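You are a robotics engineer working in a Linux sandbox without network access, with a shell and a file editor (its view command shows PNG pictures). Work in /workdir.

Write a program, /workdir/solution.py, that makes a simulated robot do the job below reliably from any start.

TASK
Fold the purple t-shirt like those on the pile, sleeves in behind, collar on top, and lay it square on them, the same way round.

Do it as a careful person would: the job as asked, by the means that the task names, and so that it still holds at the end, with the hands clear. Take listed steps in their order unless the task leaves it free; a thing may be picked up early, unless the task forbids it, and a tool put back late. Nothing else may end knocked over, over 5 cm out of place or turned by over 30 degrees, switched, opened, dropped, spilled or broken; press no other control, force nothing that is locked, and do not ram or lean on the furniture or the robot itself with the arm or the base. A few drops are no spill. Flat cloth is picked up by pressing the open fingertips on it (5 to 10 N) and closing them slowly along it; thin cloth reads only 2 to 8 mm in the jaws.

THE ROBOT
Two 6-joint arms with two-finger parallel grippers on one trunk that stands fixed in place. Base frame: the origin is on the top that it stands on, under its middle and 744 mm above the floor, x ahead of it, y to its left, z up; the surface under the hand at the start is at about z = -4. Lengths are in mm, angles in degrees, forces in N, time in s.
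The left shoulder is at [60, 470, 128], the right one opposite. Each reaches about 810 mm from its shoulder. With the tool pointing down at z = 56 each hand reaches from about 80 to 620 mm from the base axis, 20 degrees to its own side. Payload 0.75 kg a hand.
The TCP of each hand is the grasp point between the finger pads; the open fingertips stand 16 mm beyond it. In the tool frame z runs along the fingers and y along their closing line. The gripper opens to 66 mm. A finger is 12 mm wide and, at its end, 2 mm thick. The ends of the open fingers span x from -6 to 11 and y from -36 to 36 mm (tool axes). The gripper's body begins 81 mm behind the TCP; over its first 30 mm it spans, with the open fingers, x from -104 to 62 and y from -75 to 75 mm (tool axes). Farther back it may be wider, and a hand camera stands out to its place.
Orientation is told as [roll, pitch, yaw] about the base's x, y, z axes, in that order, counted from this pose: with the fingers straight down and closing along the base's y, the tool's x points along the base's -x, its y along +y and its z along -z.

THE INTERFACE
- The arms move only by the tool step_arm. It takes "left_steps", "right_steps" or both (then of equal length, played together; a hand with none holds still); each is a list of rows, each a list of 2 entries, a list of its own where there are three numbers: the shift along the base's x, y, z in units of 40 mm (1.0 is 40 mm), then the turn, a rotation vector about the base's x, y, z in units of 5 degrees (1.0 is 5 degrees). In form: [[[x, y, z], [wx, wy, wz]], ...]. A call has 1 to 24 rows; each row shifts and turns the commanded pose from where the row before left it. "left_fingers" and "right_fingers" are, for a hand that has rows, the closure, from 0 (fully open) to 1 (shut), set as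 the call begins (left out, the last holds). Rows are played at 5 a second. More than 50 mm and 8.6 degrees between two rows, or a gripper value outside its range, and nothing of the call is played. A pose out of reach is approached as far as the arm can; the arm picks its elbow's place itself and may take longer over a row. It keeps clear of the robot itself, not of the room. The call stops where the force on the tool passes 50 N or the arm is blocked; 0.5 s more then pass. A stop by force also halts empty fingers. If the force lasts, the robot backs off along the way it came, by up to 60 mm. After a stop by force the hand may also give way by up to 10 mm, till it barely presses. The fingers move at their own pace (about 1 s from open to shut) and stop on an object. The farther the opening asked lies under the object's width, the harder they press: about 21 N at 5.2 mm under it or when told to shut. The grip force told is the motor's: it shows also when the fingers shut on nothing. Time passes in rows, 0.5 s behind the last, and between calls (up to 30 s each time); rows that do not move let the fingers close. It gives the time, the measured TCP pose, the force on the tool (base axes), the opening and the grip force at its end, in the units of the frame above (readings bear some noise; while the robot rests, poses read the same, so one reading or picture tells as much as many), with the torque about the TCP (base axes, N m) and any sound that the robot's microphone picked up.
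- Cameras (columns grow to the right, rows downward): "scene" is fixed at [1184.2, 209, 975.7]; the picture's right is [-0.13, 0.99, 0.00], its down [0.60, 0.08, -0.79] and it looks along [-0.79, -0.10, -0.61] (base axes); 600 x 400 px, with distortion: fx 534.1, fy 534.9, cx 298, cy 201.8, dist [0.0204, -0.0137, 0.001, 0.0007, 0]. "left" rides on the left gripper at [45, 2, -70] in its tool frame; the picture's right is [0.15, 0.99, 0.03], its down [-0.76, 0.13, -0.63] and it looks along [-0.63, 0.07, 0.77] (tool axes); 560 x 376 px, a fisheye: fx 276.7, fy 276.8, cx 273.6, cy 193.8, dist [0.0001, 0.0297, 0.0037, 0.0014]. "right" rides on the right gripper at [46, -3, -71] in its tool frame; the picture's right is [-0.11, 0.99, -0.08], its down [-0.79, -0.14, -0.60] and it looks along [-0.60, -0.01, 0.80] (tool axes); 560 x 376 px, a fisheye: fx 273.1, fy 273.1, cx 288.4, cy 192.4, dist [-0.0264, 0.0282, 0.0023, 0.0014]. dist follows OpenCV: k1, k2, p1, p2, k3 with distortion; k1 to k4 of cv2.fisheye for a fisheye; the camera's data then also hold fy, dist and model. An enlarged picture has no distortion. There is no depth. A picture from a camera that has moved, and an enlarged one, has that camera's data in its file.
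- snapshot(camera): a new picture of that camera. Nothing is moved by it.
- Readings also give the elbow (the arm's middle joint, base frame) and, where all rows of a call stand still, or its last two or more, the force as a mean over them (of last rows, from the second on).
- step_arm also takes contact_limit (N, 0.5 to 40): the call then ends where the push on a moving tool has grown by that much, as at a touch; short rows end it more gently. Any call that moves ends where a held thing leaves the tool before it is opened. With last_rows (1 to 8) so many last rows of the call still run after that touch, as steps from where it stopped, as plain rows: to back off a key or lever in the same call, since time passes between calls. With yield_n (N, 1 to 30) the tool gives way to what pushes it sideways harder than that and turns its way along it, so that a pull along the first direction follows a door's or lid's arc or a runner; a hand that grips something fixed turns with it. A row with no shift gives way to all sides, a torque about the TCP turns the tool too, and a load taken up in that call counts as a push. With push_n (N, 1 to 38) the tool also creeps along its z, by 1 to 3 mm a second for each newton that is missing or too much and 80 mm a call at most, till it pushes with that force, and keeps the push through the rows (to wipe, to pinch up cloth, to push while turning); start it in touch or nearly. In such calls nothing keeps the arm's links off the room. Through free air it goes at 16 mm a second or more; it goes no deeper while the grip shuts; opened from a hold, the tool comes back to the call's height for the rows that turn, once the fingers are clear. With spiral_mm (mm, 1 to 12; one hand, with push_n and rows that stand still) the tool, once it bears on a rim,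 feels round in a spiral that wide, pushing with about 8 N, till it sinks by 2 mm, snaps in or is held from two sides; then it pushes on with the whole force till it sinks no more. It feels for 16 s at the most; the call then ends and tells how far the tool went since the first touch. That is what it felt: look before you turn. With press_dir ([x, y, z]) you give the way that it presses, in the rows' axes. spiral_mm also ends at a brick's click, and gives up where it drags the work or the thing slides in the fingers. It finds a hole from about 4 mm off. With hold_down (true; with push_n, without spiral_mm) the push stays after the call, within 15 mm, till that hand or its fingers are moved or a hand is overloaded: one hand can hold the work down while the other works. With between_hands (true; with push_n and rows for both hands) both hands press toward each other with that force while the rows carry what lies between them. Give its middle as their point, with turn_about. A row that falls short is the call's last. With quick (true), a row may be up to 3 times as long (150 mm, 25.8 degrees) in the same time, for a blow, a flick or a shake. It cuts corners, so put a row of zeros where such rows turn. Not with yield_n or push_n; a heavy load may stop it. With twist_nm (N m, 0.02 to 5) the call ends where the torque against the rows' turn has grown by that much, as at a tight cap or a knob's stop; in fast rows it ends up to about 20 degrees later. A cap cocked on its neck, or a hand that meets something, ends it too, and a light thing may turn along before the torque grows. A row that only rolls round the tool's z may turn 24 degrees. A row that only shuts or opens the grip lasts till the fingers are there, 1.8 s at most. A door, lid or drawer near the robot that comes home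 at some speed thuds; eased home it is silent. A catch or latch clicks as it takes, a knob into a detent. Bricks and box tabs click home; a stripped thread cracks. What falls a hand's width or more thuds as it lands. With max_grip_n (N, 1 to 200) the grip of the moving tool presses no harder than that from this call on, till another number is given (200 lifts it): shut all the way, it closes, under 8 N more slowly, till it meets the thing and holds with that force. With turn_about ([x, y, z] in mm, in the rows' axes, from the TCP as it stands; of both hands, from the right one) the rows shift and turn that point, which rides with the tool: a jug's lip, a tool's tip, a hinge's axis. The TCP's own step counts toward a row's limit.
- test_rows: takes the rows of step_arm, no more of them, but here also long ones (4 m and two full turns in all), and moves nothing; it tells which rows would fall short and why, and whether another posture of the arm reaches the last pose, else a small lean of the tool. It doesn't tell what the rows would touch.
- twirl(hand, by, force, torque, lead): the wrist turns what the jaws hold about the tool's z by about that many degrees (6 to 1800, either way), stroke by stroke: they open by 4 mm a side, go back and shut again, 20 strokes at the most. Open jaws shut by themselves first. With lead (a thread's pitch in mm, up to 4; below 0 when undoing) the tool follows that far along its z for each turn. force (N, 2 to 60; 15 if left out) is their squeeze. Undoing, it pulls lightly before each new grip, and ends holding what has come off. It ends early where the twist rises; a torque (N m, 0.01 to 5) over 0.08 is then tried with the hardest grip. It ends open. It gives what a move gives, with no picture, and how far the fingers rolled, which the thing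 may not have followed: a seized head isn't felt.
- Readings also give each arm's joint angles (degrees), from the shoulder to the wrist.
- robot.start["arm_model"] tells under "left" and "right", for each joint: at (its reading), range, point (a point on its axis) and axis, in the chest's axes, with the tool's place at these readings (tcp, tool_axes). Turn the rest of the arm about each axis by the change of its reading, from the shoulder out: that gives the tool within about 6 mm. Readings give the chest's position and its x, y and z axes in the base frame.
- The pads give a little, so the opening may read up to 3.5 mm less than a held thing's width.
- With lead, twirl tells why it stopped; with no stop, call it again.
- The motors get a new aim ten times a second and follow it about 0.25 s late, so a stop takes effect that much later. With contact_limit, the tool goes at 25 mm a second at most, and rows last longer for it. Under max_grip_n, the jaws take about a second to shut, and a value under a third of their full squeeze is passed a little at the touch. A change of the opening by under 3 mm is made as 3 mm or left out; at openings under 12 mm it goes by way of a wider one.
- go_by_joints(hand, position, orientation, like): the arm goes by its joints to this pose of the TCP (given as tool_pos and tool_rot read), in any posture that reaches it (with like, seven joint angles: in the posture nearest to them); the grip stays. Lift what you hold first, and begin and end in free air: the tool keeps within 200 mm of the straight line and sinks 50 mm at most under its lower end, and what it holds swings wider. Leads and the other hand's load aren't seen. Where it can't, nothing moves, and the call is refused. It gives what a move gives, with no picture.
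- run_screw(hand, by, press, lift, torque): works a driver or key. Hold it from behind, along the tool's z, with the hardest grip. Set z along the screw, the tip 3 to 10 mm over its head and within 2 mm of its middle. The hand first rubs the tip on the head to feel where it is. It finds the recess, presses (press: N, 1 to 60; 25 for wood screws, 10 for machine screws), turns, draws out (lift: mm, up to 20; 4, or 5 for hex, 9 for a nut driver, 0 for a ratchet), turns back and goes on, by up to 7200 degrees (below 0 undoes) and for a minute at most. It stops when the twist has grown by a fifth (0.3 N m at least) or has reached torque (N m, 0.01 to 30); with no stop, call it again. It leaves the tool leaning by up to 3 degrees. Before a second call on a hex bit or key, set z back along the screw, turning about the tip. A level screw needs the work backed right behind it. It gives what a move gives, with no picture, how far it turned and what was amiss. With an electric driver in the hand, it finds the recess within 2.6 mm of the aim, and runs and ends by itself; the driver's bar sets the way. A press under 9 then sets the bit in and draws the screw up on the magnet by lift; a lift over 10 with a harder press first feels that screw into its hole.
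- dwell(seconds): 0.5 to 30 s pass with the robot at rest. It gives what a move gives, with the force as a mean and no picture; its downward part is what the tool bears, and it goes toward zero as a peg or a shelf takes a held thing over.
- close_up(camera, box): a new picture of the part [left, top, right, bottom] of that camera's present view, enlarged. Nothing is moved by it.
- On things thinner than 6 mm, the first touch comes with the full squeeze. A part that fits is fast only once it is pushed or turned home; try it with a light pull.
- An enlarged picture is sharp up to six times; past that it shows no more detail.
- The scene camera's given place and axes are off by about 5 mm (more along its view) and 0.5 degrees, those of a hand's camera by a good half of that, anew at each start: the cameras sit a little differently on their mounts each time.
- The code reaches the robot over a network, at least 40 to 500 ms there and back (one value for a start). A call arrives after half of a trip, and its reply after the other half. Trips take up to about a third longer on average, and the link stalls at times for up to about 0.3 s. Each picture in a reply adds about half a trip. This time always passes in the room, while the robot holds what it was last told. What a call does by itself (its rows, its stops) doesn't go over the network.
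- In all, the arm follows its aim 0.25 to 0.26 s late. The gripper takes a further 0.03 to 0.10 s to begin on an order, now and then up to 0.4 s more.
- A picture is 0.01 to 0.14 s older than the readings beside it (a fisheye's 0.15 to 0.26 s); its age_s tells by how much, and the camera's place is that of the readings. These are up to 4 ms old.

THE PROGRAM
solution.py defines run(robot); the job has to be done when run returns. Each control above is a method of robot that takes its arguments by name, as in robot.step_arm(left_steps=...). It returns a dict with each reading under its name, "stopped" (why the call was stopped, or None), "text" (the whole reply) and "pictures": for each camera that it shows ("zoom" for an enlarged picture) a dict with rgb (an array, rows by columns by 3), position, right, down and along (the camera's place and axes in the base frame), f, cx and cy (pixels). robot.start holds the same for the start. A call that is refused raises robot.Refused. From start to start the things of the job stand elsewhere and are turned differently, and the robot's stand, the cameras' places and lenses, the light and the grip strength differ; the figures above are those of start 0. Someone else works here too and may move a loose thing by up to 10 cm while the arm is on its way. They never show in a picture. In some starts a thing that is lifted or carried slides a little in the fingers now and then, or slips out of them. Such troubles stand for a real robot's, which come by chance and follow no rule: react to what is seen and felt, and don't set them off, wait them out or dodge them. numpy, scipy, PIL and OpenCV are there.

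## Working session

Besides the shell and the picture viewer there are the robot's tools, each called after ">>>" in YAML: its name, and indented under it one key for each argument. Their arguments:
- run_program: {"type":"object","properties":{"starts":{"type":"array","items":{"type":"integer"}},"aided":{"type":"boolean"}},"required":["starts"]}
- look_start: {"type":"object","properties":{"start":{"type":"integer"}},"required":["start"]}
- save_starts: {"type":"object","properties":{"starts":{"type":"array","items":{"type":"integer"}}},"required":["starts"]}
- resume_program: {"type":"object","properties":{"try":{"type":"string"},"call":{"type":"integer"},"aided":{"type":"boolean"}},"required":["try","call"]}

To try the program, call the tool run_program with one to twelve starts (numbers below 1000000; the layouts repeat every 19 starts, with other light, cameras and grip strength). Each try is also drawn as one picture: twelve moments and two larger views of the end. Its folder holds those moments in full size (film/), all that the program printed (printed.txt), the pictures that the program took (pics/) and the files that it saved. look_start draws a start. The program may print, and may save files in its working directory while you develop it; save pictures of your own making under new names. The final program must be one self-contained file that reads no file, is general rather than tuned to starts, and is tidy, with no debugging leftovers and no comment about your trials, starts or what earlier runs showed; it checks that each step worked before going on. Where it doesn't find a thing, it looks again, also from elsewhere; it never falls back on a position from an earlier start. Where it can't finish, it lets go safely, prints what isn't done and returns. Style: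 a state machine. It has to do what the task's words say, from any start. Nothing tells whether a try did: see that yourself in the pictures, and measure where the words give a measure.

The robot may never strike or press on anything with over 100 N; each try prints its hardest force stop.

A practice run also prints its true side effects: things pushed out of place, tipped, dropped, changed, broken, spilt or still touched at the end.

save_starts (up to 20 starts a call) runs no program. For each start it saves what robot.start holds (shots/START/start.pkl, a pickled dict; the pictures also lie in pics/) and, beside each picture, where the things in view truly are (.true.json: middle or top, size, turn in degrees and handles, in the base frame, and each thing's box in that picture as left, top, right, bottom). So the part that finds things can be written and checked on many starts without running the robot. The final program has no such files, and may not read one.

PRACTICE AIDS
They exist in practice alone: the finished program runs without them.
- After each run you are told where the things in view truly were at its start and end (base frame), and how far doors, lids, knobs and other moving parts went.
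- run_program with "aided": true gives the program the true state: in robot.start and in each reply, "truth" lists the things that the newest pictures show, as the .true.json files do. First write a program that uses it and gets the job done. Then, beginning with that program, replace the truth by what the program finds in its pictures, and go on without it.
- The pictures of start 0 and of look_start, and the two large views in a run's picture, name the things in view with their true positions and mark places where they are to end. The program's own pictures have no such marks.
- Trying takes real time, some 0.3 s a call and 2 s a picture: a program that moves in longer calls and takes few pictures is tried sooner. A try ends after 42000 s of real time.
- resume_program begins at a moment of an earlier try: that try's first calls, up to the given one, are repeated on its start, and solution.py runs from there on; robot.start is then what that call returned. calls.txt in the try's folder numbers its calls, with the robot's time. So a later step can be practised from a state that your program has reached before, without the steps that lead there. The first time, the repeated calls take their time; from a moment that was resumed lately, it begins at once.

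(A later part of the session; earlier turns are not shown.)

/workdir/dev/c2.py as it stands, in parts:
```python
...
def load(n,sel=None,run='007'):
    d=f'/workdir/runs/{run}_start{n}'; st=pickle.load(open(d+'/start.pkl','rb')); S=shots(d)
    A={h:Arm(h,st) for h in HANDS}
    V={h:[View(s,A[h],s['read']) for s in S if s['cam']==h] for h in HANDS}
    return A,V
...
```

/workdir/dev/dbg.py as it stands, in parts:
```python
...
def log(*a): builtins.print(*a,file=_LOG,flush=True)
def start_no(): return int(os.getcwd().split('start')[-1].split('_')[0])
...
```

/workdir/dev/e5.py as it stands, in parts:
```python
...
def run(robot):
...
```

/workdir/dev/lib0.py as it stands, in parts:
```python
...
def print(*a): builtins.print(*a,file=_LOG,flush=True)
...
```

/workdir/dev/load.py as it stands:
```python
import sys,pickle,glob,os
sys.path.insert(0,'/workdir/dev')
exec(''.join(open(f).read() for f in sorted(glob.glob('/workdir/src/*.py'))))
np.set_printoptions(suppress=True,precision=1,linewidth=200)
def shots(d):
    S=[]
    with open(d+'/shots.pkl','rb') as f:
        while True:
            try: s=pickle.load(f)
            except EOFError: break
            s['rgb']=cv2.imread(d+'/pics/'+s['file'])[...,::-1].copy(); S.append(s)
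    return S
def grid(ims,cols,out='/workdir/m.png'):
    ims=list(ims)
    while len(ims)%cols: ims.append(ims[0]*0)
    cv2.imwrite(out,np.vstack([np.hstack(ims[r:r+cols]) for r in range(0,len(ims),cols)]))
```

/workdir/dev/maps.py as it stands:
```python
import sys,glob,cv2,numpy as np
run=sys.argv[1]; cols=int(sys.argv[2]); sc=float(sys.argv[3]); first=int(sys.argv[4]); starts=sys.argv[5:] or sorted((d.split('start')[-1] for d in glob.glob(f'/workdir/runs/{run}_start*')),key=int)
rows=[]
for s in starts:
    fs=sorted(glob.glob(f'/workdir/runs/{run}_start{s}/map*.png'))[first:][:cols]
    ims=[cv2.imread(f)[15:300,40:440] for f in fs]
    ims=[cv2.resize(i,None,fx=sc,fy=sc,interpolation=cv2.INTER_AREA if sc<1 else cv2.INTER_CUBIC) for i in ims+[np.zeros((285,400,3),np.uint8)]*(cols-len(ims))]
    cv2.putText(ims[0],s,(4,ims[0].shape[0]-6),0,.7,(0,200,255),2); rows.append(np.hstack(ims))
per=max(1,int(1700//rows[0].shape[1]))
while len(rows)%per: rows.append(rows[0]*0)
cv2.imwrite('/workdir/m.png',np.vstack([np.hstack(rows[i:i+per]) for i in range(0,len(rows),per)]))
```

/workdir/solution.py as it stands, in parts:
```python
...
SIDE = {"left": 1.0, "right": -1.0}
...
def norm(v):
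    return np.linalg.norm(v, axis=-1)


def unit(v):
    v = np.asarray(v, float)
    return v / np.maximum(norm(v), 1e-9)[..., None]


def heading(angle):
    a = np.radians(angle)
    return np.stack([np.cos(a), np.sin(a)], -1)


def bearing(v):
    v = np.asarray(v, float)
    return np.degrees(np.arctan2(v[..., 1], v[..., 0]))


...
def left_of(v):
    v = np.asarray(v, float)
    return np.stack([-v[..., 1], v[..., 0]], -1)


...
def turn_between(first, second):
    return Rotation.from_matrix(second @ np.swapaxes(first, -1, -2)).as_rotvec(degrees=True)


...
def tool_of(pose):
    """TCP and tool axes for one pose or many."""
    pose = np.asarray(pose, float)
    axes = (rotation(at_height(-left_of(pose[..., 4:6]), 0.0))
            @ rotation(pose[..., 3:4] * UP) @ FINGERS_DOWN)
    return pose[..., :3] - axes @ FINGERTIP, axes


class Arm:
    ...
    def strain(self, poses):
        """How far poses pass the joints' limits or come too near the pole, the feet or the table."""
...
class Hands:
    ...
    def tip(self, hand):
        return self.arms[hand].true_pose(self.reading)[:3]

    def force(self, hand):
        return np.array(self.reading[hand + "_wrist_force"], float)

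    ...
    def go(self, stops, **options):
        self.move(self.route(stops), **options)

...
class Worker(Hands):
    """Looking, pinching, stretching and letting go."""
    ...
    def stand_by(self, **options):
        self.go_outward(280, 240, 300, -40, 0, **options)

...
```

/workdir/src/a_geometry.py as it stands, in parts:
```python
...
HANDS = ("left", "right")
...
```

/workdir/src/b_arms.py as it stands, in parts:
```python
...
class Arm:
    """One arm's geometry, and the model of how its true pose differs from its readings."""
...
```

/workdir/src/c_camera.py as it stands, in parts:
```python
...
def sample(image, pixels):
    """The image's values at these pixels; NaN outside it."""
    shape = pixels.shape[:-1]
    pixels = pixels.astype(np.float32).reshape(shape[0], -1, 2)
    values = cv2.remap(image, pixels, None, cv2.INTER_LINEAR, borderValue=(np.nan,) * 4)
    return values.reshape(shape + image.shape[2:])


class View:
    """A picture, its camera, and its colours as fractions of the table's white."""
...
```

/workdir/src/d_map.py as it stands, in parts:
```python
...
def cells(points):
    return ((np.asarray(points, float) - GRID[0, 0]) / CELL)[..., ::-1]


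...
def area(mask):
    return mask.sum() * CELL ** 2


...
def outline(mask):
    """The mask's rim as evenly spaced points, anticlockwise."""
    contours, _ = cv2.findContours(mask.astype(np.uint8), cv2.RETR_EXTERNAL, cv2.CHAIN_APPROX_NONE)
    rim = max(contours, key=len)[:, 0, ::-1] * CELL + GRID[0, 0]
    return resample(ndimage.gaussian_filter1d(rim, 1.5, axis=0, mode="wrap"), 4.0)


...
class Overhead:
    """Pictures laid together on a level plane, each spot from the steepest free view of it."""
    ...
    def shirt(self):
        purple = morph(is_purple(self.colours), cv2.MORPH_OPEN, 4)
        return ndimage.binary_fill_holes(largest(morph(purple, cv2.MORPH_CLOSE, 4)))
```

View /workdir/m.png

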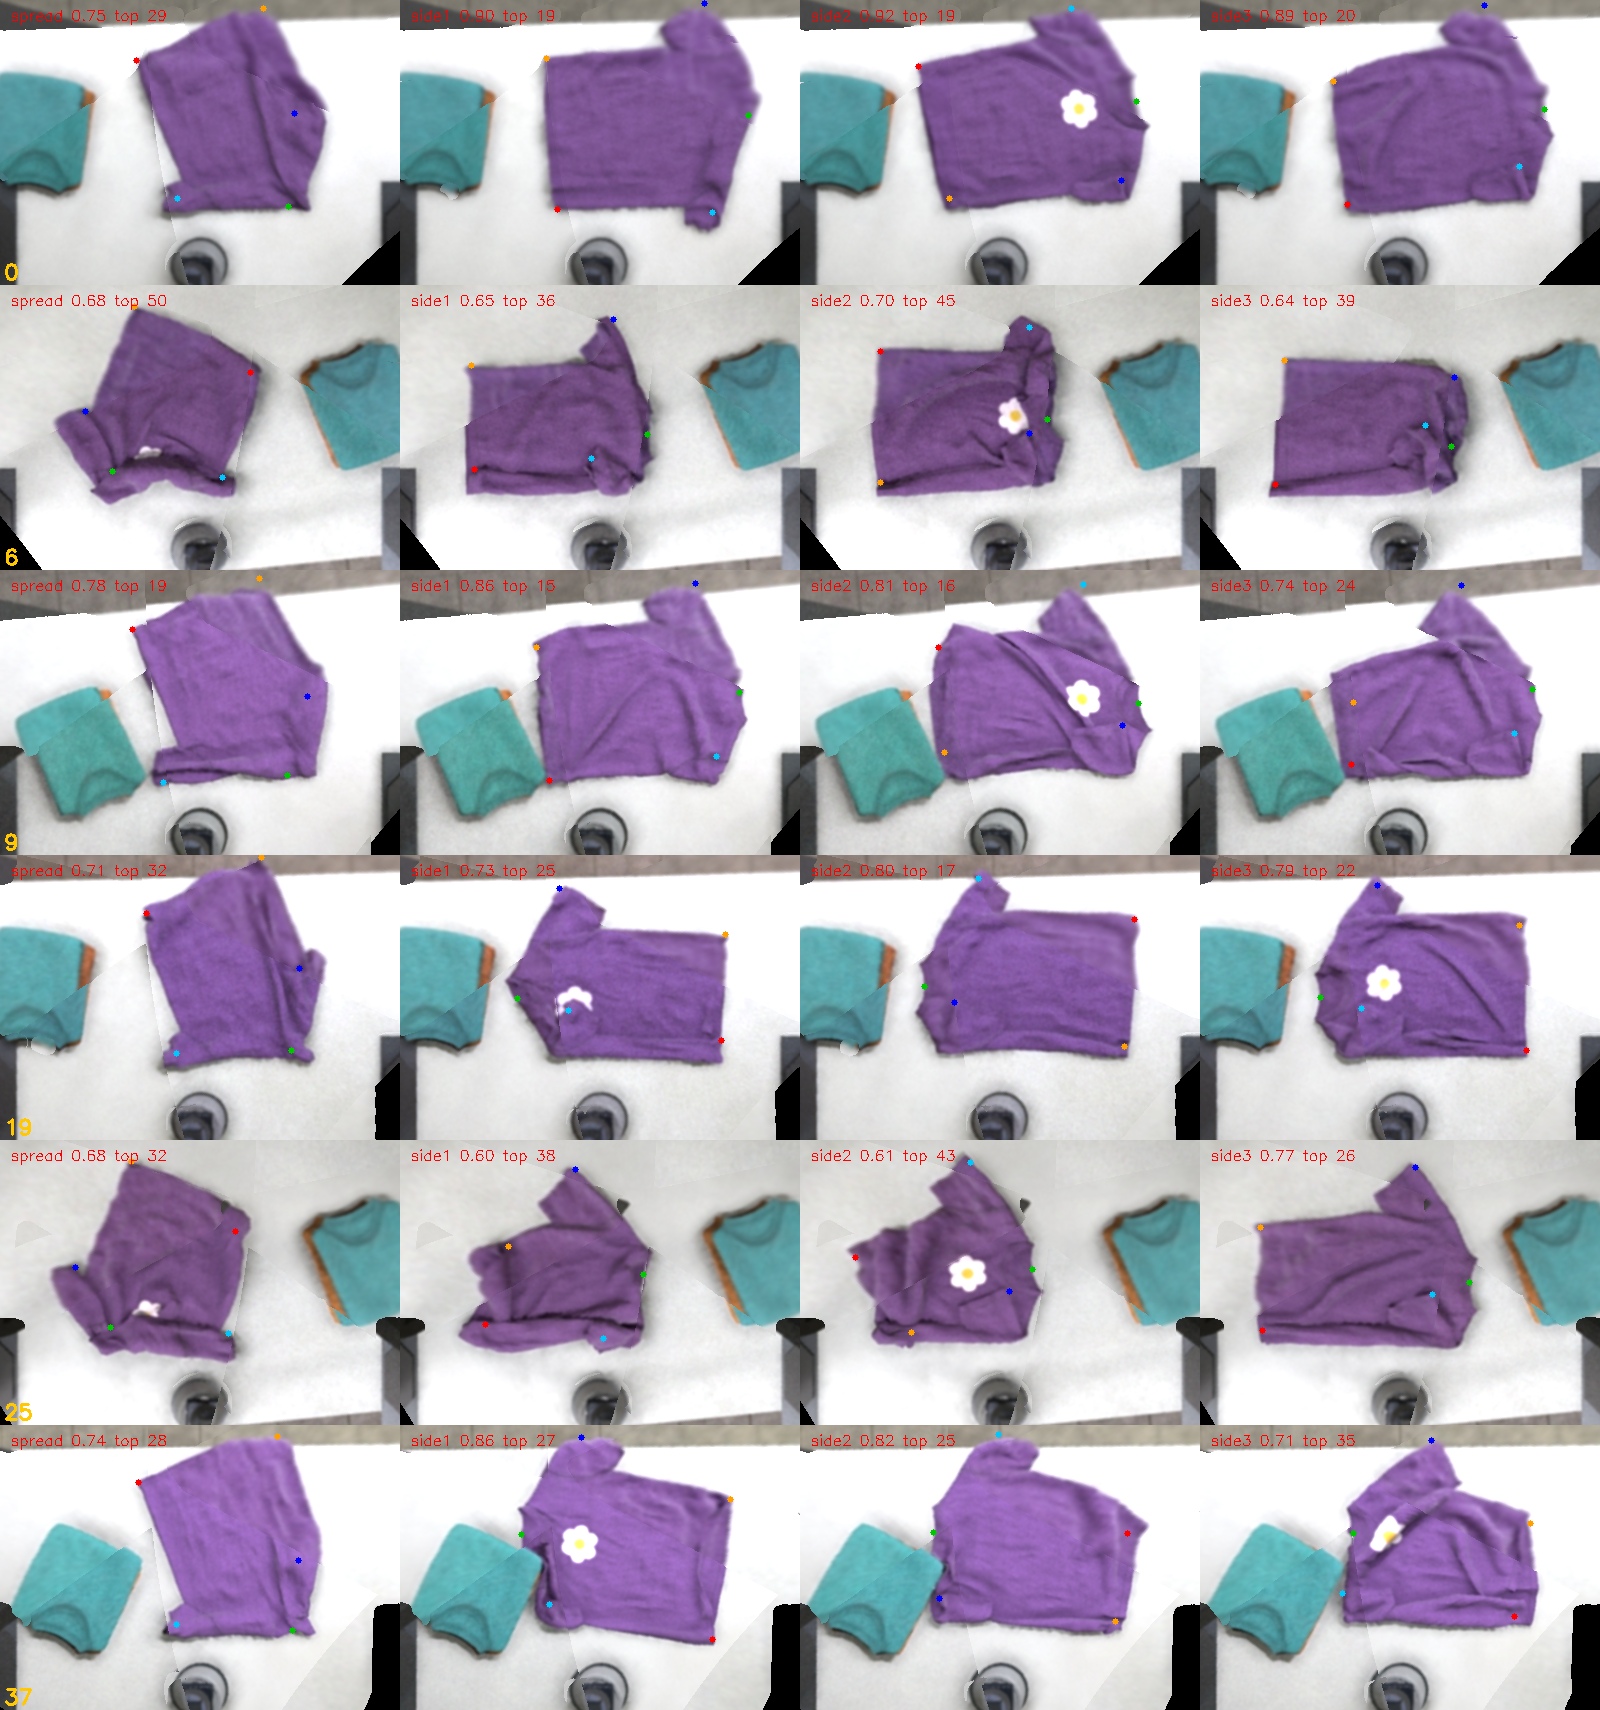

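```bash
cd /workdir; for s in 20 23; do echo == $s; grep -v LOOK runs/008_start$s/log.txt | tail -7 | cut -c1-250; done; for s in 4 18; do echo == $s; grep -v LOOK runs/008_start$s/log.txt | tail -12 | cut -c1-200; done; grep -h stretched runs/008_start*/log.txt | awk '{printf "%d/%d ", $2,$3}'
```

```text
== 20
#13 go_outward<calibrate<begin w14 t12.6 L [296, 193, 482] F[1, 0, -3] g66.1/0 R [297, -191, 481] F[0, -1, -2] g66.1/0 
#16 go_outward<calibrate<begin w17 t15.1 L [184, 267, 591] F[0, 2, -4] g66.1/0 R [179, -270, 596] F[1, -1, -5] g66.1/0 
#19 go_outward<stand_by<spread w21 t19.3 L [278, 237, 320] F[0, 0, 2] g66.1/0 R [283, -234, 316] F[0, 0, 2] g66.1/0 
grab {'left': array([215.6, 402.8,  -4. , -80.9,   0. ,  -0. ]), 'right': array([306.4, 197. ,  -4. ,  87.1,   2.3,  43.9])} 76.0 -23.80653838935106
#20 pinch<grab<spread w23 t21.5 L [213, 396, 126] F[4, -2, 1] g42.9/0 R [310, 178, 98] F[-5, -8, 1] g42.9/0 
#21 pinch<grab<spread w30 t23.0 L [214, 400, 42] F[0, 0, 3] g42.9/0 R [308, 183, 12] F[2, 2, 2] g42.9/0 EXTRA ["left hand out of reach, approached as far as the arm can: row 3 (row 3: the arm would meet the robot's body; short by 8.0 mm and 0.0 degre
#22 press<pinch<grab<spread w50 t24.2 L [214, 400, 41] F[0, -1, 3] g42.9/0 R [308, 184, 11] F[0, -1, 4] g42.9/0 EXTRA ["left hand out of reach, approached as far as the arm can: row 1 (row 1: the arm would meet the robot's body; short by 4.0 mm and 0
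== 23
#19 go_outward<stand_by<spread w15 t11.1 L [289, 241, 316] F[1, 0, 3] g65.9/0 R [277, -236, 325] F[-1, 1, 2] g65.9/0 
grab {'left': array([221.1, -34.4,  -4. , -61. ,   0. ,  -0. ]), 'right': array([ 290.6, -285.7,   -4. ,   90.8,   -0. ,    0. ])} 0.0 -15.474150130255907
#20 pinch<grab<spread w17 t12.7 L [229, -25, 111] F[-3, 9, -3] g43.0/0 R [288, -281, 128] F[0, 2, 2] g43.0/0 
#21 pinch<grab<spread w29 t14.3 L [228, -30, 10] F[-1, 2, 11] g43.0/0 R [290, -282, 18] F[1, 2, 2] g43.0/0 
#22 press<pinch<grab<spread w35 t15.1 L [228, -30, 10] F[-2, 4, 11] g43.0/0 R [290, -282, 15] F[1, 1, 2] g43.0/0 
#23 press<pinch<grab<spread w41 t15.8 L [228, -30, 10] F[-2, 3, 9] g43.0/0 R [290, -281, 12] F[1, -1, 8] g43.1/0 
#24 set_fingers<pinch<grab<spread w56 t17.2 L [240, -24, 10] F[3, 7, 10] g1.8/32 R [289, -281, 11] F[-4, 0, 15] g0.0/25 
== 4
#33 survey<look<spread w277 t36.4 L [194, 287, 596] F[-1, 1, -4] g65.7/0 R [248, -101, 518] F[-2, -5, -8] g66.1/0 
#36 go_outward<stand_by<look<spread w281 t39.2 L [289, 243, 316] F[0, -1, 2] g65.7/0 R [279, -236, 321] F[1, 3, 3] g66.1/0 
depths [-4.4 -5.7  5.4 -4.  22.2]
grab {'left': array([183. , -11.1,  -4. ,  30.5,   0. ,   0. ]), 'right': array([404.5, 119.4,  -4. ,  50.5,  20.4,  24.7])} 40.0 -120.49121788935349
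#37 pinch<grab<sidelay w282 t41.2 L [197, 1, 113] F[-2, 7, -2] g42.6/0 R [407, 102, 117] F[-7, -8, -1] g42.9/0 
#38 pinch<grab<sidelay w290 t43.2 L [194, -6, 14] F[1, 0, 10] g42.6/0 R [401, 112, 19] F[2, 2, 4] g42.9/0 
#39 press<pinch<grab<sidelay w303 t44.0 L [194, -6, 14] F[0, -1, 11] g42.6/0 R [402, 113, 19] F[1, 1, 6] g42.9/0 
#40 press<pinch<grab<sidelay w313 t44.8 L [194, -6, 14] F[0, 0, 10] g42.6/0 R [402, 114, 19] F[0, 1, 6] g42.9/0 
#41 press<pinch<grab<sidelay w326 t45.5 L [194, -6, 14] F[0, 0, 10] g42.6/0 R [402, 114, 19] F[1, 1, 8] g42.9/0 
#42 set_fingers<pinch<grab<sidelay w413 t51.1 L [194, -8, 14] F[2, -6, 15] g4.2/33 R [402, 114, 19] F[-4, -9, 7] g5.3/7 
#43 lift<sidelay w492 t56.5 L [369, 69, 451] F[2, -7, 2] g3.8/34 R [366, -214, 470] F[0, 3, -4] g4.2/3 
#44 stretch<sidelay w513 t58.0 L [372, 82, 458] F[2, -2, 4] g3.8/33 R [365, -228, 474] F[-5, -1, -9] g0.0/26 EXTRA ['stopped in row 1 (right hand): the held thing left the tool; the commanded pose is 
== 18
#30 survey<look<spread w285 t38.9 L [183, 278, 592] F[-2, 0, -5] g65.9/0 R [257, -101, 505] F[-2, -5, -7] g65.5/0 
#33 go_outward<stand_by<look<spread w289 t42.3 L [283, 234, 316] F[1, -1, 2] g65.9/0 R [284, -239, 312] F[2, 3, 3] g65.5/0 
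depths [ 0.7 22.2 41.1 20.4 15.1]
grab {'left': array([142.2,  18.8,  -4. ,  25.7,   3.6,   1.7]), 'right': array([355.2,  78.6,  -4. , 225.7,  11.2,  11.4])} 40.0 -105.68040829270433
#34 pinch<grab<sidelay w290 t44.6 L [145, 29, 115] F[-1, 6, -1] g42.9/0 R [355, 58, 104] F[-5, -7, -2] g42.5/0 
#35 pinch<grab<sidelay w304 t46.4 L [144, 23, 13] F[1, -1, 6] g43.3/0 R [358, 66, 14] F[1, 3, 14] g42.9/0 
#36 press<pinch<grab<sidelay w320 t47.2 L [144, 22, 12] F[0, 1, 9] g43.3/0 R [358, 66, 14] F[-1, -2, 13] g42.9/0 
#37 set_fingers<pinch<grab<sidelay w408 t53.0 L [144, 22, 12] F[0, -2, 12] g7.0/8 R [362, 63, 14] F[-1, -4, 12] g3.5/33 
#38 lift<sidelay w480 t58.1 L [360, 60, 453] F[3, -10, 4] g6.2/6 R [366, -206, 457] F[0, 6, -4] g3.5/33 
#39 stretch<sidelay w493 t59.0 L [358, 66, 455] F[4, -15, 8] g5.9/6 R [364, -212, 461] F[6, 13, 7] g3.5/33 
stretched 298 260.20992828809267
#40 sidelay<_run_code w524 t61.2 L [475, 84, 420] F[3, -2, 2] g0.0/25 R [474, -227, 423] F[0, 0, 0] g3.5/33 EXTRA ['stopped in row 4 (left hand): the held thing left the tool; the commanded pose is no
271/256 298/276 307/289 306/286 271/254 298/277 306/285 353/332 253/233 298/260 271/255 298/279 347/328 339/320 253/233 298/281 193/171 392/378 271/254 298/277 317/298 297/279 253/228 253/234 298/280 310/293 337/324 253/233 298/284 350/333 358/341 325/309 298/279 325/305 295/278 
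```

```bash
cd /workdir; grep -h "set_fingers<pinch" -B1 -A1 runs/008_start{0,6,9,19,25}/log.txt | cut -c1-170 | grep -v '^--' | sed 's/<[a-z<]*//' | head -60
```

```text
#22 press w48 t21.4 L [198, -72, 17] F[0, -4, 10] g43.1/0 R [276, -284, 14] F[-1, 0, 8] g43.3/1 
#23 set_fingers w171 t27.3 L [206, -70, 17] F[0, 5, 10] g6.0/8 R [276, -284, 14] F[0, 0, 9] g3.8/21 
#24 lift w241 t31.6 L [388, 72, 494] F[1, -1, -2] g4.1/22 R [384, -173, 499] F[4, 3, 8] g3.6/21 
#36 press w395 t53.7 L [393, 104, 16] F[1, -1, 10] g42.4/0 R [142, 23, 18] F[0, -1, 9] g42.6/0 
#37 set_fingers w479 t59.6 L [393, 103, 16] F[4, -5, 10] g3.2/21 R [143, 24, 18] F[-1, 2, 10] g6.0/7 
#38 lift w545 t64.6 L [353, 66, 466] F[4, -5, 6] g3.1/21 R [360, -203, 469] F[1, 2, -2] g4.3/21 
#50 press w710 t88.0 L [402, 84, 15] F[-3, 5, 7] g43.1/1 R [491, -205, 14] F[-1, 0, 7] g43.4/0 
#51 set_fingers w781 t93.8 L [400, 81, 15] F[0, -2, 11] g4.3/6 R [493, -205, 14] F[2, 1, 10] g3.6/21 
#52 lift w841 t98.1 L [350, 69, 462] F[3, -6, 7] g3.9/5 R [361, -207, 468] F[0, 0, -4] g3.1/21 
#66 press w1002 t123.6 L [384, 141, 15] F[-2, 3, 10] g43.1/0 R [493, -147, 14] F[-2, -2, 10] g43.3/1 
#67 set_fingers w1034 t126.0 L [383, 138, 15] F[-2, 0, 12] g4.2/20 R [493, -148, 14] F[-3, -3, 5] g2.9/21 
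#68 lift w1093 t130.2 L [352, 64, 462] F[6, -7, 7] g4.1/22 R [360, -209, 469] F[0, 0, -4] g2.5/22 
#26 press w99 t20.5 L [164, 324, 15] F[0, 2, 10] g42.9/0 R [290, 127, 24] F[1, 2, 11] g42.6/0 
#27 set_fingers w180 t26.1 L [165, 323, 15] F[1, 0, 7] g3.5/26 R [294, 127, 25] F[0, -2, 10] g6.7/8 
#28 lift w250 t30.9 L [369, 162, 497] F[4, -6, 8] g3.2/26 R [382, -71, 496] F[0, 0, -2] g6.4/8 
#40 press w414 t51.7 L [334, -78, 12] F[0, -1, 7] g42.9/0 R [151, 32, 20] F[-2, -2, 12] g42.6/0 
#41 set_fingers w502 t57.3 L [336, -79, 12] F[0, -1, 11] g5.1/7 R [152, 32, 20] F[0, -2, 6] g3.8/4 
#42 lift w568 t62.7 L [364, 212, 468] F[0, 0, -5] g4.5/5 R [356, -69, 471] F[3, 3, 4] g2.2/26 
#55 press w709 t83.7 L [352, 238, 15] F[-1, 1, 12] g43.2/1 R [355, -51, 19] F[-2, -1, 9] g43.2/1 
#56 set_fingers w791 t89.3 L [352, 237, 14] F[-1, 0, 13] g4.5/6 R [353, -50, 19] F[-2, -2, 9] g6.7/6 
#57 lift w830 t93.1 L [353, 202, 468] F[0, 0, -3] g3.8/5 R [356, -68, 472] F[4, 5, 7] g5.8/4 
#71 press w980 t115.0 L [380, 221, 14] F[0, 1, 12] g43.2/1 R [337, -91, 19] F[1, 1, 11] g43.2/0 
#72 set_fingers w1077 t120.6 L [380, 221, 14] F[1, 0, 12] g3.5/26 R [336, -90, 19] F[-4, -2, 10] g8.0/6 
#73 lift w1138 t124.4 L [354, 218, 468] F[0, 0, -3] g3.5/26 R [356, -82, 473] F[5, 5, 6] g4.2/26 
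#25 press w71 t18.3 L [123, -178, 16] F[-1, 3, 10] g42.2/0 R [242, -393, 7] F[-1, -1, 15] g42.2/0 
#26 set_fingers w90 t19.7 L [117, -180, 16] F[-2, -2, 9] g2.6/26 R [242, -393, 6] F[0, 0, 3] g2.6/26 
#27 lift w152 t24.4 L [378, 62, 486] F[0, -2, -2] g2.6/26 R [389, -167, 492] F[0, 2, -3] g2.6/26 
#43 press w310 t47.7 L [394, 114, 9] F[0, 0, 8] g42.6/0 R [121, -2, 8] F[-1, 0, 8] g43.2/1 
#44 set_fingers w399 t53.3 L [393, 112, 9] F[0, 2, 11] g3.5/26 R [122, -2, 8] F[-1, -3, 8] g3.8/8 
#45 lift w452 t58.1 L [354, 65, 466] F[3, -6, 6] g3.2/26 R [361, -200, 470] F[2, 2, 1] g3.5/7 
#58 press w593 t78.5 L [363, 103, 10] F[0, 1, 8] g42.9/0 R [425, -214, 8] F[-1, -1, 8] g42.2/0 
#59 set_fingers w682 t84.1 L [361, 101, 10] F[-1, 1, 10] g3.8/9 R [426, -213, 8] F[0, 0, 8] g4.2/6 
#60 lift w728 t88.0 L [351, 74, 469] F[3, -5, 4] g3.2/6 R [363, -214, 476] F[3, 5, 7] g3.8/5 
#73 press w840 t108.6 L [360, 100, 9] F[0, 1, 8] g43.2/0 R [420, -184, 8] F[0, 0, 9] g42.6/0 
#74 set_fingers w905 t114.1 L [359, 100, 9] F[0, 0, 6] g4.8/4 R [420, -184, 8] F[2, 0, 6] g3.8/4 
#75 lift w954 t118.0 L [357, 65, 461] F[5, -5, 6] g2.6/26 R [364, -198, 470] F[0, 1, -3] g3.8/5 
#23 press w72 t25.0 L [198, -72, 17] F[1, -2, 8] g43.2/1 R [278, -289, 13] F[-2, -2, 10] g43.2/0 
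#24 set_fingers w115 t27.5 L [202, -72, 17] F[1, 1, 9] g3.7/33 R [278, -288, 13] F[-1, 0, 8] g3.4/33 
#25 lift w188 t31.8 L [385, 73, 497] F[-2, 0, -3] g3.4/33 R [385, -170, 490] F[1, 1, -1] g3.4/33 
#37 press w365 t56.4 L [144, -32, 18] F[0, 0, 9] g42.8/0 R [393, 85, 16] F[1, 2, 11] g42.8/0 
#38 set_fingers w408 t59.0 L [144, -32, 18] F[1, -3, 8] g4.1/33 R [394, 85, 16] F[-2, 0, 9] g3.7/33 
#39 lift w485 t64.5 L [351, 64, 466] F[2, -4, 3] g3.7/33 R [366, -209, 465] F[0, 0, -4] g3.7/34 
#52 press w692 t90.4 L [369, 112, 16] F[0, 0, 9] g42.8/0 R [356, -233, 14] F[-2, -2, 10] g43.2/1 
#53 set_fingers w771 t96.2 L [370, 111, 16] F[1, -1, 10] g4.1/7 R [356, -232, 14] F[-3, -1, 10] g3.4/33 
#54 lift w814 t100.5 L [358, 92, 467] F[0, 0, -4] g3.7/7 R [358, -225, 472] F[5, 4, 6] g3.4/33 
#67 press w970 t125.9 L [395, 84, 15] F[1, -2, 13] g42.8/0 R [390, -252, 14] F[1, 0, 10] g43.2/0 
#68 set_fingers w1055 t131.8 L [395, 84, 16] F[3, -2, 12] g3.4/33 R [389, -251, 14] F[-1, 1, 10] g5.4/8 
#69 lift w1122 t136.1 L [356, 89, 465] F[-1, -1, -3] g3.1/33 R [359, -222, 471] F[4, 5, 7] g4.4/6 
#22 press w45 t19.7 L [171, 325, 14] F[0, -3, 11] g42.7/0 R [290, 122, 25] F[-2, -8, 11] g41.6/0 
#23 set_fingers w87 t22.0 L [172, 326, 15] F[2, -1, 9] g3.4/26 R [293, 122, 25] F[1, -1, 10] g5.0/26 
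#24 lift w167 t27.0 L [375, 158, 488] F[4, -6, 7] g3.4/26 R [381, -72, 498] F[0, 0, -3] g4.7/26 
#35 press w342 t48.0 L [338, -49, 15] F[-1, 2, 15] g42.8/0 R [151, 23, 20] F[0, -2, 9] g42.5/0 
#36 set_fingers w435 t53.7 L [332, -52, 15] F[-1, -4, 14] g6.7/7 R [151, 23, 20] F[-1, -4, 7] g4.9/7 
#37 lift w508 t59.0 L [372, 218, 459] F[1, -1, -1] g4.1/26 R [355, -69, 471] F[6, 6, 6] g4.0/4 
#50 press w685 t82.8 L [304, 167, 16] F[1, -3, 12] g42.8/0 R [388, -9, 23] F[0, 0, 10] g42.7/1 
#51 set_fingers w761 t88.6 L [307, 169, 16] F[2, 0, 12] g6.8/7 R [389, -8, 24] F[-1, 0, 7] g3.8/6 
#52 lift w805 t92.8 L [356, 150, 462] F[3, -4, 4] g5.8/4 R [363, -20, 469] F[7, 6, 6] g3.8/6 
#64 press w951 t114.5 L [289, 271, 15] F[-1, 1, 13] g42.7/0 R [393, 4, 19] F[3, 4, 14] g42.7/0 
#65 set_fingers w982 t116.8 L [290, 271, 15] F[2, 0, 14] g4.0/26 R [393, 4, 19] F[-5, -7, 7] g3.2/26 
#66 lift w1033 t120.8 L [366, 206, 464] F[5, -3, 7] g4.0/26 R [361, -64, 469] F[2, 2, 0] g3.2/26 
```

```bash
cd /workdir; python dev/maps.py 008 1 1 0; python - <<'EOF'
import pickle,glob,numpy as np
np.set_printoptions(suppress=True,precision=1,linewidth=200)
for d in sorted(glob.glob('/workdir/runs/008_start*')):
    e=pickle.load(open(d+'/errors.pkl','rb')); print(d[-7:],e['left'][:8],e['right'][:8])
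EOF
```

```text
_start0 [-0.7  0.1 -0.5  2.4  0.6 -0.7  0.1  0. ] [-0.3  0.  -0.5  1.3  0.7  0.3  0.1  0. ]
start13 [-0.4 -0.3  0.3  1.8 -0.5 -1.6  0.2  0.5] [-0.4  1.  -0.3 -1.1  2.8 -0.2  0.2 -0.3]
start18 [-0.1 -0.7 -0.5  0.  -0.1  2.4 -0.1  0.1] [ 0.7 -0.6 -0.5  0.4 -1.   1.5  0.   0.2]
start19 [-1.   0.1 -0.   2.6  0.1 -0.6  0.1  0.2] [-0.6 -0.2 -0.3  1.5  0.6  0.1 -0.1 -0. ]
start20 [-0.6 -0.1 -0.1  1.7 -0.7  0.1 -0.1  0.1] [-0.2 -0.7 -0.8  1.4  0.9 -2.2  0.1  0.2]
start23 [ 0.2 -0.2 -1.1 -3.7  1.   4.4  0.  -0.2] [-0.5  0.2 -0.2  0.3  0.3  3.9  0.2  0.2]
start25 [-0.1 -0.7 -0.6 -0.9 -0.5 -1.1  0.   0.2] [ 0.7 -0.   0.3 -3.  -0.1 -2.6  0.   0.1]
start37 [-0.3 -0.8 -0.6  0.1 -0.3  1.9  0.   0.3] [ 0.7 -1.  -0.4  0.2 -1.2  1.2  0.   0.4]
_start4 [ 0.5 -0.2 -1.2 -4.   1.3  4.5 -0.  -0.2] [ 0.1  0.3 -0.5  0.   0.4  3.9  0.3  0.2]
_start6 [ 0.6 -0.3  0.3 -1.  -1.5 -0.8 -0.   0.2] [ 0.6  0.1  0.3 -2.8 -0.2 -2.3  0.   0.1]
_start7 [ 0.7  0.6  0.4 -1.2  0.6  4.7  0.1 -0.1] [ 0.2 -0.6  0.1  1.7 -2.   1.9  0.1  0.5]
_start9 [ 2.3  0.1 -0.6 -4.8  0.6 -1.6  0.  -0. ] [-1.2 -0.3 -0.6  3.2  2.1 -0.9 -0.   0.1]
```

View /workdir/m.png

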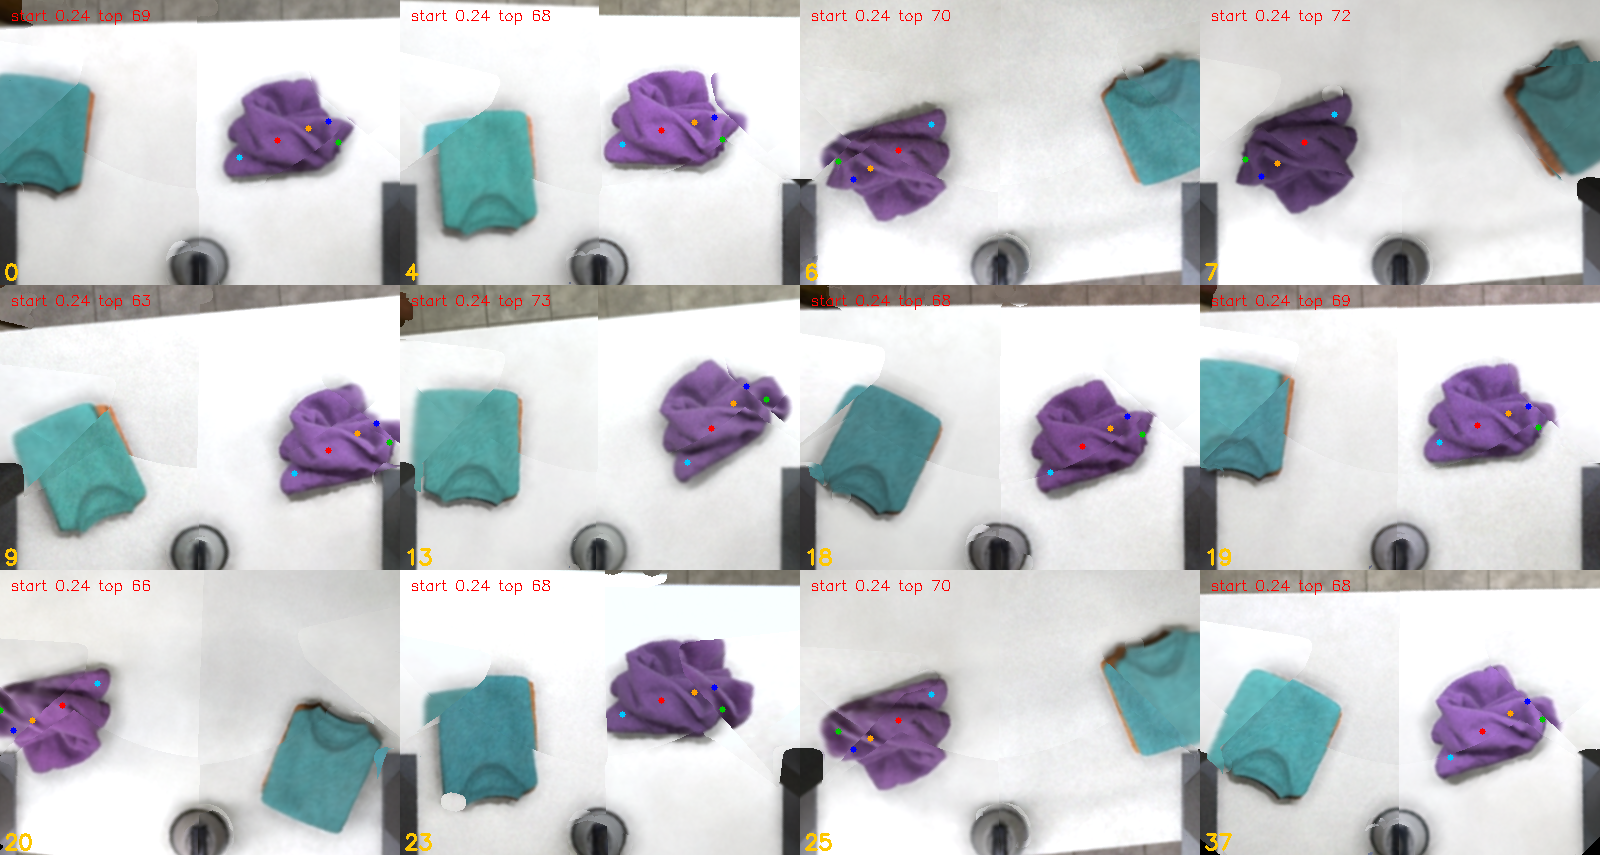

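```bash
cd /workdir; cat >> dev/load.py <<'EOF'
def looks(d):
    """{tag: (views, truth)} of a run."""
    st=pickle.load(open(d+'/start.pkl','rb')); E=pickle.load(open(d+'/errors.pkl','rb'))
    A={h:Arm(h,st) for h in HANDS}
    for h in HANDS: A[h].errors=E[h]
    out={}
    with open(d+'/shots.pkl','rb') as f:
        while True:
            try: s=pickle.load(f)
            except EOFError: break
            if s['tag'] and s['cam']!='scene' and not s['zoom']:
                s['rgb']=cv2.imread(d+'/pics/'+s['file'])[...,::-1].copy()
                e=out.setdefault(s['tag'],[[],None]); e[0].append(View(s,A[s['cam']],s['read']))
                for t in s['truth'] or []:
                    if 'purple' in t['name']: e[1]=t
    return out
class Canvas:
    def __init__(s,O,k=1.0,x=(0,580),y=(-400,400),gain=235):
        s.k=k;s.x=x;s.y=y
        X,Y=np.meshgrid(np.arange(x[1],x[0],-1/k),np.arange(y[1],y[0],-1/k),indexing='ij')
        s.im=(np.nan_to_num(sample(O.colours,cells(np.stack([X,Y],-1))))[...,::-1]*gain).clip(0,255).astype(np.uint8).copy()
    def px(s,p): p=np.asarray(p,float); return np.round(np.stack([(s.y[1]-p[...,1]),(s.x[1]-p[...,0])],-1)*s.k*4).astype(np.int32)
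    def line(s,P,c=(0,255,0),closed=True): cv2.polylines(s.im,[s.px(P)],closed,c,1,cv2.LINE_AA,2)
    def dot(s,p,c=(0,0,255),r=3): cv2.circle(s.im,tuple(s.px(np.asarray(p)[:2]).tolist()),int(r*4),c,-1,cv2.LINE_AA,2)
    def text(s,t,row=0): cv2.putText(s.im,t,(3,13+14*row),0,.45,(0,0,230),1)
    def truth(s,t):
        if t:
            for i,p in enumerate(t['own_corners']+[t['neck']]): s.dot(p,[(0,0,255),(0,160,255),(255,0,0),(255,200,0),(0,200,0)][i],2.5)
EOF
python - <<'EOF'
exec(open('/workdir/dev/load.py').read())
ims=[]
for n,tags in ((0,('side1','side2')),(13,('side1','side2')),(7,('side2','side3'))):
    Lk=looks(f'/workdir/runs/008_start{n}')
    for tag in tags:
        V,t=Lk[tag]; O=Overhead(V,2); C=Canvas(O,1.1,(60,560),(-360,200) if n!=7 else (-200,360),330); m=O.shirt(); C.line(outline(m)); C.truth(t); C.text(f'{n} {tag} {t["lies_open"]} {area(m):.0f}'); ims.append(C.im)
        print(n,tag,cv2.approxPolyDP(outline(m).astype(np.float32),7,True)[:,0].round().astype(int).tolist())
grid(ims,3)
EOF
```

```text
0 side1 [[78, -236], [331, -316], [402, -294], [493, -238], [509, -210], [509, -175], [474, -127], [435, -127], [409, 105], [278, 108], [114, 85], [116, -161], [81, -178], [69, -216]]
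0 side2 [[115, 106], [116, 12], [139, -137], [126, -186], [137, -259], [279, -293], [331, -266], [378, -265], [497, -186], [508, -148], [494, -70], [486, -62], [461, -75], [448, -61], [397, 159], [324, 157]]
13 side1 [[118, 88], [122, -163], [135, -245], [288, -327], [482, -220], [439, -144], [405, -152], [397, -143], [380, -42], [390, 80], [280, 98]]
13 side2 [[130, 101], [164, -132], [145, -185], [145, -244], [182, -254], [245, -295], [300, -274], [351, -280], [493, -218], [500, -192], [489, -110], [480, -99], [462, -110], [431, 138], [210, 120]]
7 side2 [[121, -113], [182, -130], [398, -150], [413, 95], [419, 105], [457, 105], [499, 168], [501, 186], [458, 228], [431, 233], [314, 297], [267, 277], [219, 292], [137, 261], [126, 228], [140, 89]]
7 side3 [[119, -115], [382, -142], [398, -74], [403, 93], [410, 102], [448, 98], [496, 167], [488, 191], [395, 253], [312, 287], [245, 280], [208, 293], [132, 260], [123, 218], [134, 168], [130, 44], [110, -78]]
```

View /workdir/m.png

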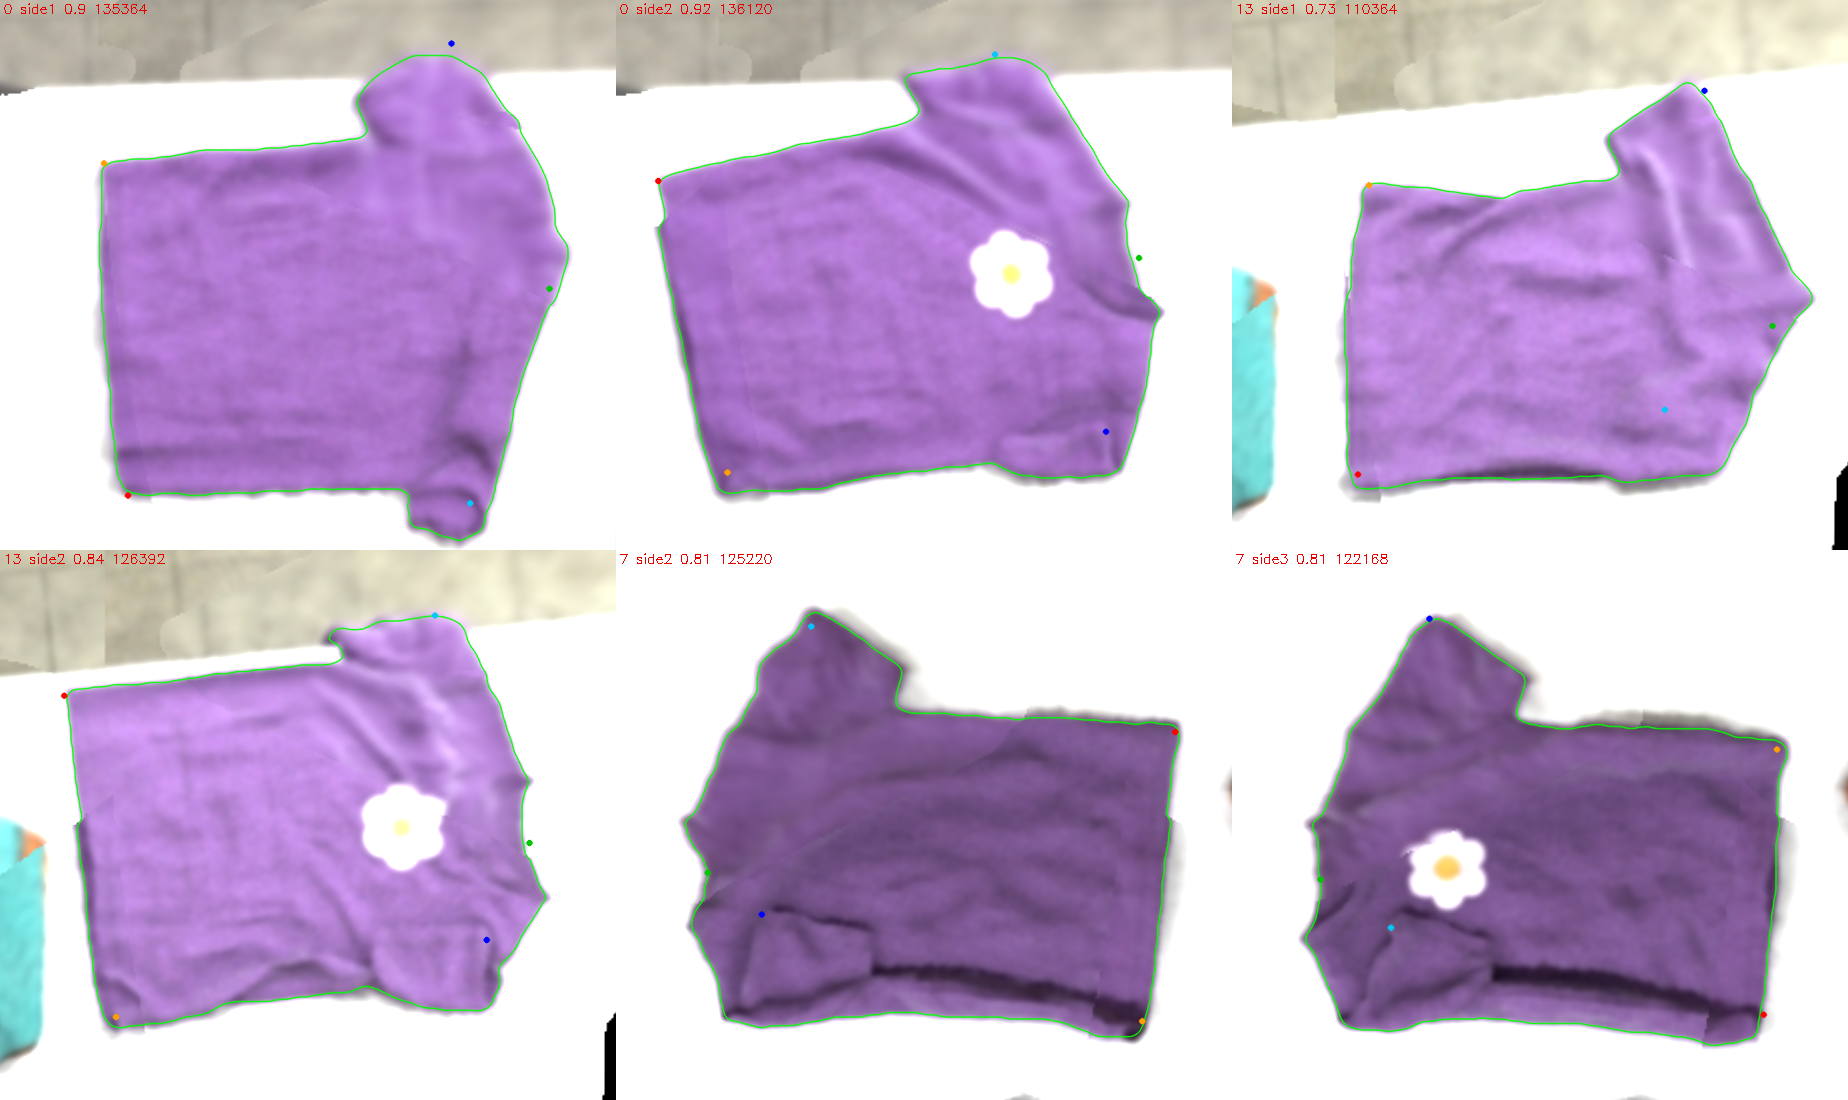

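```bash
cd /workdir; cat > dev/e6.py <<'EOF'
def run(robot):
    W=Worker(robot); n=start_no(); W.stand_by(opening=43)
    def test(h,pose):
        A=W.arms[h]; rows=[]; c=A.commanded
        for p in (np.r_[(A.pose+pose)[:2]/2,250,(A.pose+pose)[3:]/2],pose+[0,0,150,0,0,0],pose):
            t,ax=tool_of(p); rows.append([((t-c[0])/40).tolist(),(turn_between(c[1],ax)/5).tolist()]); c=t,ax
        return robot.test_rows(**{h+'_steps':rows})['text']
    if n<3:
        rng=np.random.default_rng(n); D=[]; t0=time.time()
        while time.time()-t0<100:
            h=HANDS[rng.integers(2)]; A=W.arms[h]; az=-SIDE[h]*rng.uniform(0,110)
            if n<2: p=A.shoulder[:2]+heading(az)*rng.uniform(110,230); z=rng.uniform(-5,100)
            else: p=heading(SIDE[h]*rng.uniform(-30,110))*rng.uniform(70,180); z=rng.uniform(-5,250); az=bearing(p-A.shoulder[:2])
            pose=np.r_[p,z,az+rng.uniform(-150,150),heading(rng.uniform(0,360))*rng.choice([0,15,30,45])]
            if A.strain(pose[None])[0]>25: continue
            D.append((h,pose,test(h,pose)))
        pickle.dump(D,open('probe.pkl','wb'))
    else:
        for x,y,z in ((360,-70,470),(300,-70,380),(250,-70,250),(300,0,450)):
            def both(D): return {h:np.r_[x,y+SIDE[h]*D/2,z,-90*SIDE[h]] for h in HANDS}
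            W.go([{h:p-[0,0,150,0] for h,p in both(280).items()},both(280)]); log('at',x,y,z)
            for D in range(280,380,12):
                W.go([both(D)]); o=[]
                for h in HANDS:
                    r=unit((W.tip(h)-W.arms[h].shoulder)[:2]); F=W.force(h); e=W.tip(h)-W.pose(h)[:3]; o+=[F[:2]@left_of(r),F[:2]@r,F[2],e[:2]@left_of(r),e[:2]@r,e[2]]
                log(D,round(norm(W.tip('left')-W.tip('right')),1),np.array(o[:6]),np.array(o[6:]))
EOF
cat src/*.py dev/dbg.py dev/e6.py > solution.py
```

```text
(no output)
```

>>> run_program:
  starts: [0,2,4,6]
  aided: true

```text
start 0: the program ran to its end; ended at 144 s after 485 calls; force stops 0; side effects: none; picture: runs/009_start0/film.png
truly, at the start (base frame, mm): purple t-shirt middle [264.0, -166.0, 21.0], its own corners (two of the hem, then the upper outer ends) [[248.0, -156.0, -3.0], [271.0, -219.0, -3.0], [286.0, -258.0, 1.0], [213.0, -81.0, -4.0]], the middle of its top edge [243.0, -279.0, -3.0], 24% lying open; folded t-shirt middle [264.0, 314.0, 27.0], turned 81.0 degrees; folded t-shirt middle [255.0, 316.0, 6.0], turned 78.0 degrees
truly, at the end (base frame, mm): purple t-shirt middle [264.0, -166.0, 21.0], its own corners (two of the hem, then the upper outer ends) [[248.0, -156.0, -3.0], [271.0, -219.0, -3.0], [286.0, -258.0, 1.0], [213.0, -81.0, -4.0]], the middle of its top edge [243.0, -279.0, -3.0], 24% lying open; folded t-shirt middle [264.0, 314.0, 27.0], turned 81.0 degrees; folded t-shirt middle [255.0, 316.0, 6.0], turned 78.0 degrees

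start 2: the program ran to its end; ended at 99 s after 832 calls; force stops 0; side effects: none; picture: runs/009_start2/film.png
truly, at the start (base frame, mm): purple t-shirt middle [217.0, -180.0, 21.0], its own corners (two of the hem, then the upper outer ends) [[199.0, -176.0, -3.0], [241.0, -228.0, -3.0], [268.0, -261.0, 1.0], [141.0, -117.0, -3.0]], the middle of its top edge [234.0, -294.0, -3.0], 24% lying open; folded t-shirt middle [170.0, 257.0, 27.0], turned 96.0 degrees; folded t-shirt middle [161.0, 254.0, 6.0], turned 93.0 degrees
truly, at the end (base frame, mm): purple t-shirt middle [217.0, -180.0, 21.0], its own corners (two of the hem, then the upper outer ends) [[199.0, -176.0, -3.0], [241.0, -228.0, -3.0], [268.0, -261.0, 1.0], [141.0, -117.0, -3.0]], the middle of its top edge [234.0, -294.0, -3.0], 24% lying open; folded t-shirt middle [170.0, 257.0, 27.0], turned 96.0 degrees; folded t-shirt middle [161.0, 254.0, 6.0], turned 93.0 degrees

start 4: the program ran to its end; ended at 42 s after 41 calls; force stops 0; side effects: none; picture: runs/009_start4/film.png
truly, at the start (base frame, mm): purple t-shirt middle [282.0, -137.0, 21.0], its own corners (two of the hem, then the upper outer ends) [[267.0, -125.0, -4.0], [283.0, -190.0, -4.0], [293.0, -231.0, 0.0], [239.0, -47.0, -4.0]], the middle of its top edge [249.0, -247.0, -4.0], 24% lying open; folded t-shirt middle [183.0, 228.0, 26.0], turned 95.0 degrees; folded t-shirt middle [171.0, 220.0, 5.0], turned 93.0 degrees
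truly, at the end (base frame, mm): purple t-shirt middle [282.0, -137.0, 21.0], its own corners (two of the hem, then the upper outer ends) [[267.0, -125.0, -4.0], [283.0, -190.0, -4.0], [293.0, -231.0, 0.0], [239.0, -47.0, -4.0]], the middle of its top edge [249.0, -247.0, -4.0], 24% lying open

start 6: the program ran to its end; ended at 43 s after 41 calls; force stops 0; side effects: none; picture: runs/009_start6/film.png
truly, at the start (base frame, mm): purple t-shirt middle [210.0, 207.0, 23.0], its own corners (two of the hem, then the upper outer ends) [[228.0, 201.0, -2.0], [192.0, 257.0, -2.0], [169.0, 292.0, 2.0], [279.0, 136.0, -2.0]], the middle of its top edge [206.0, 322.0, -2.0], 24% lying open; folded t-shirt middle [288.0, -322.0, 28.0], turned -68.0 degrees; folded t-shirt middle [296.0, -309.0, 7.0], turned -71.0 degrees
truly, at the end (base frame, mm): purple t-shirt middle [210.0, 207.0, 23.0], its own corners (two of the hem, then the upper outer ends) [[228.0, 201.0, -2.0], [192.0, 257.0, -2.0], [169.0, 292.0, 2.0], [279.0, 136.0, -2.0]], the middle of its top edge [206.0, 322.0, -2.0], 24% lying open
```

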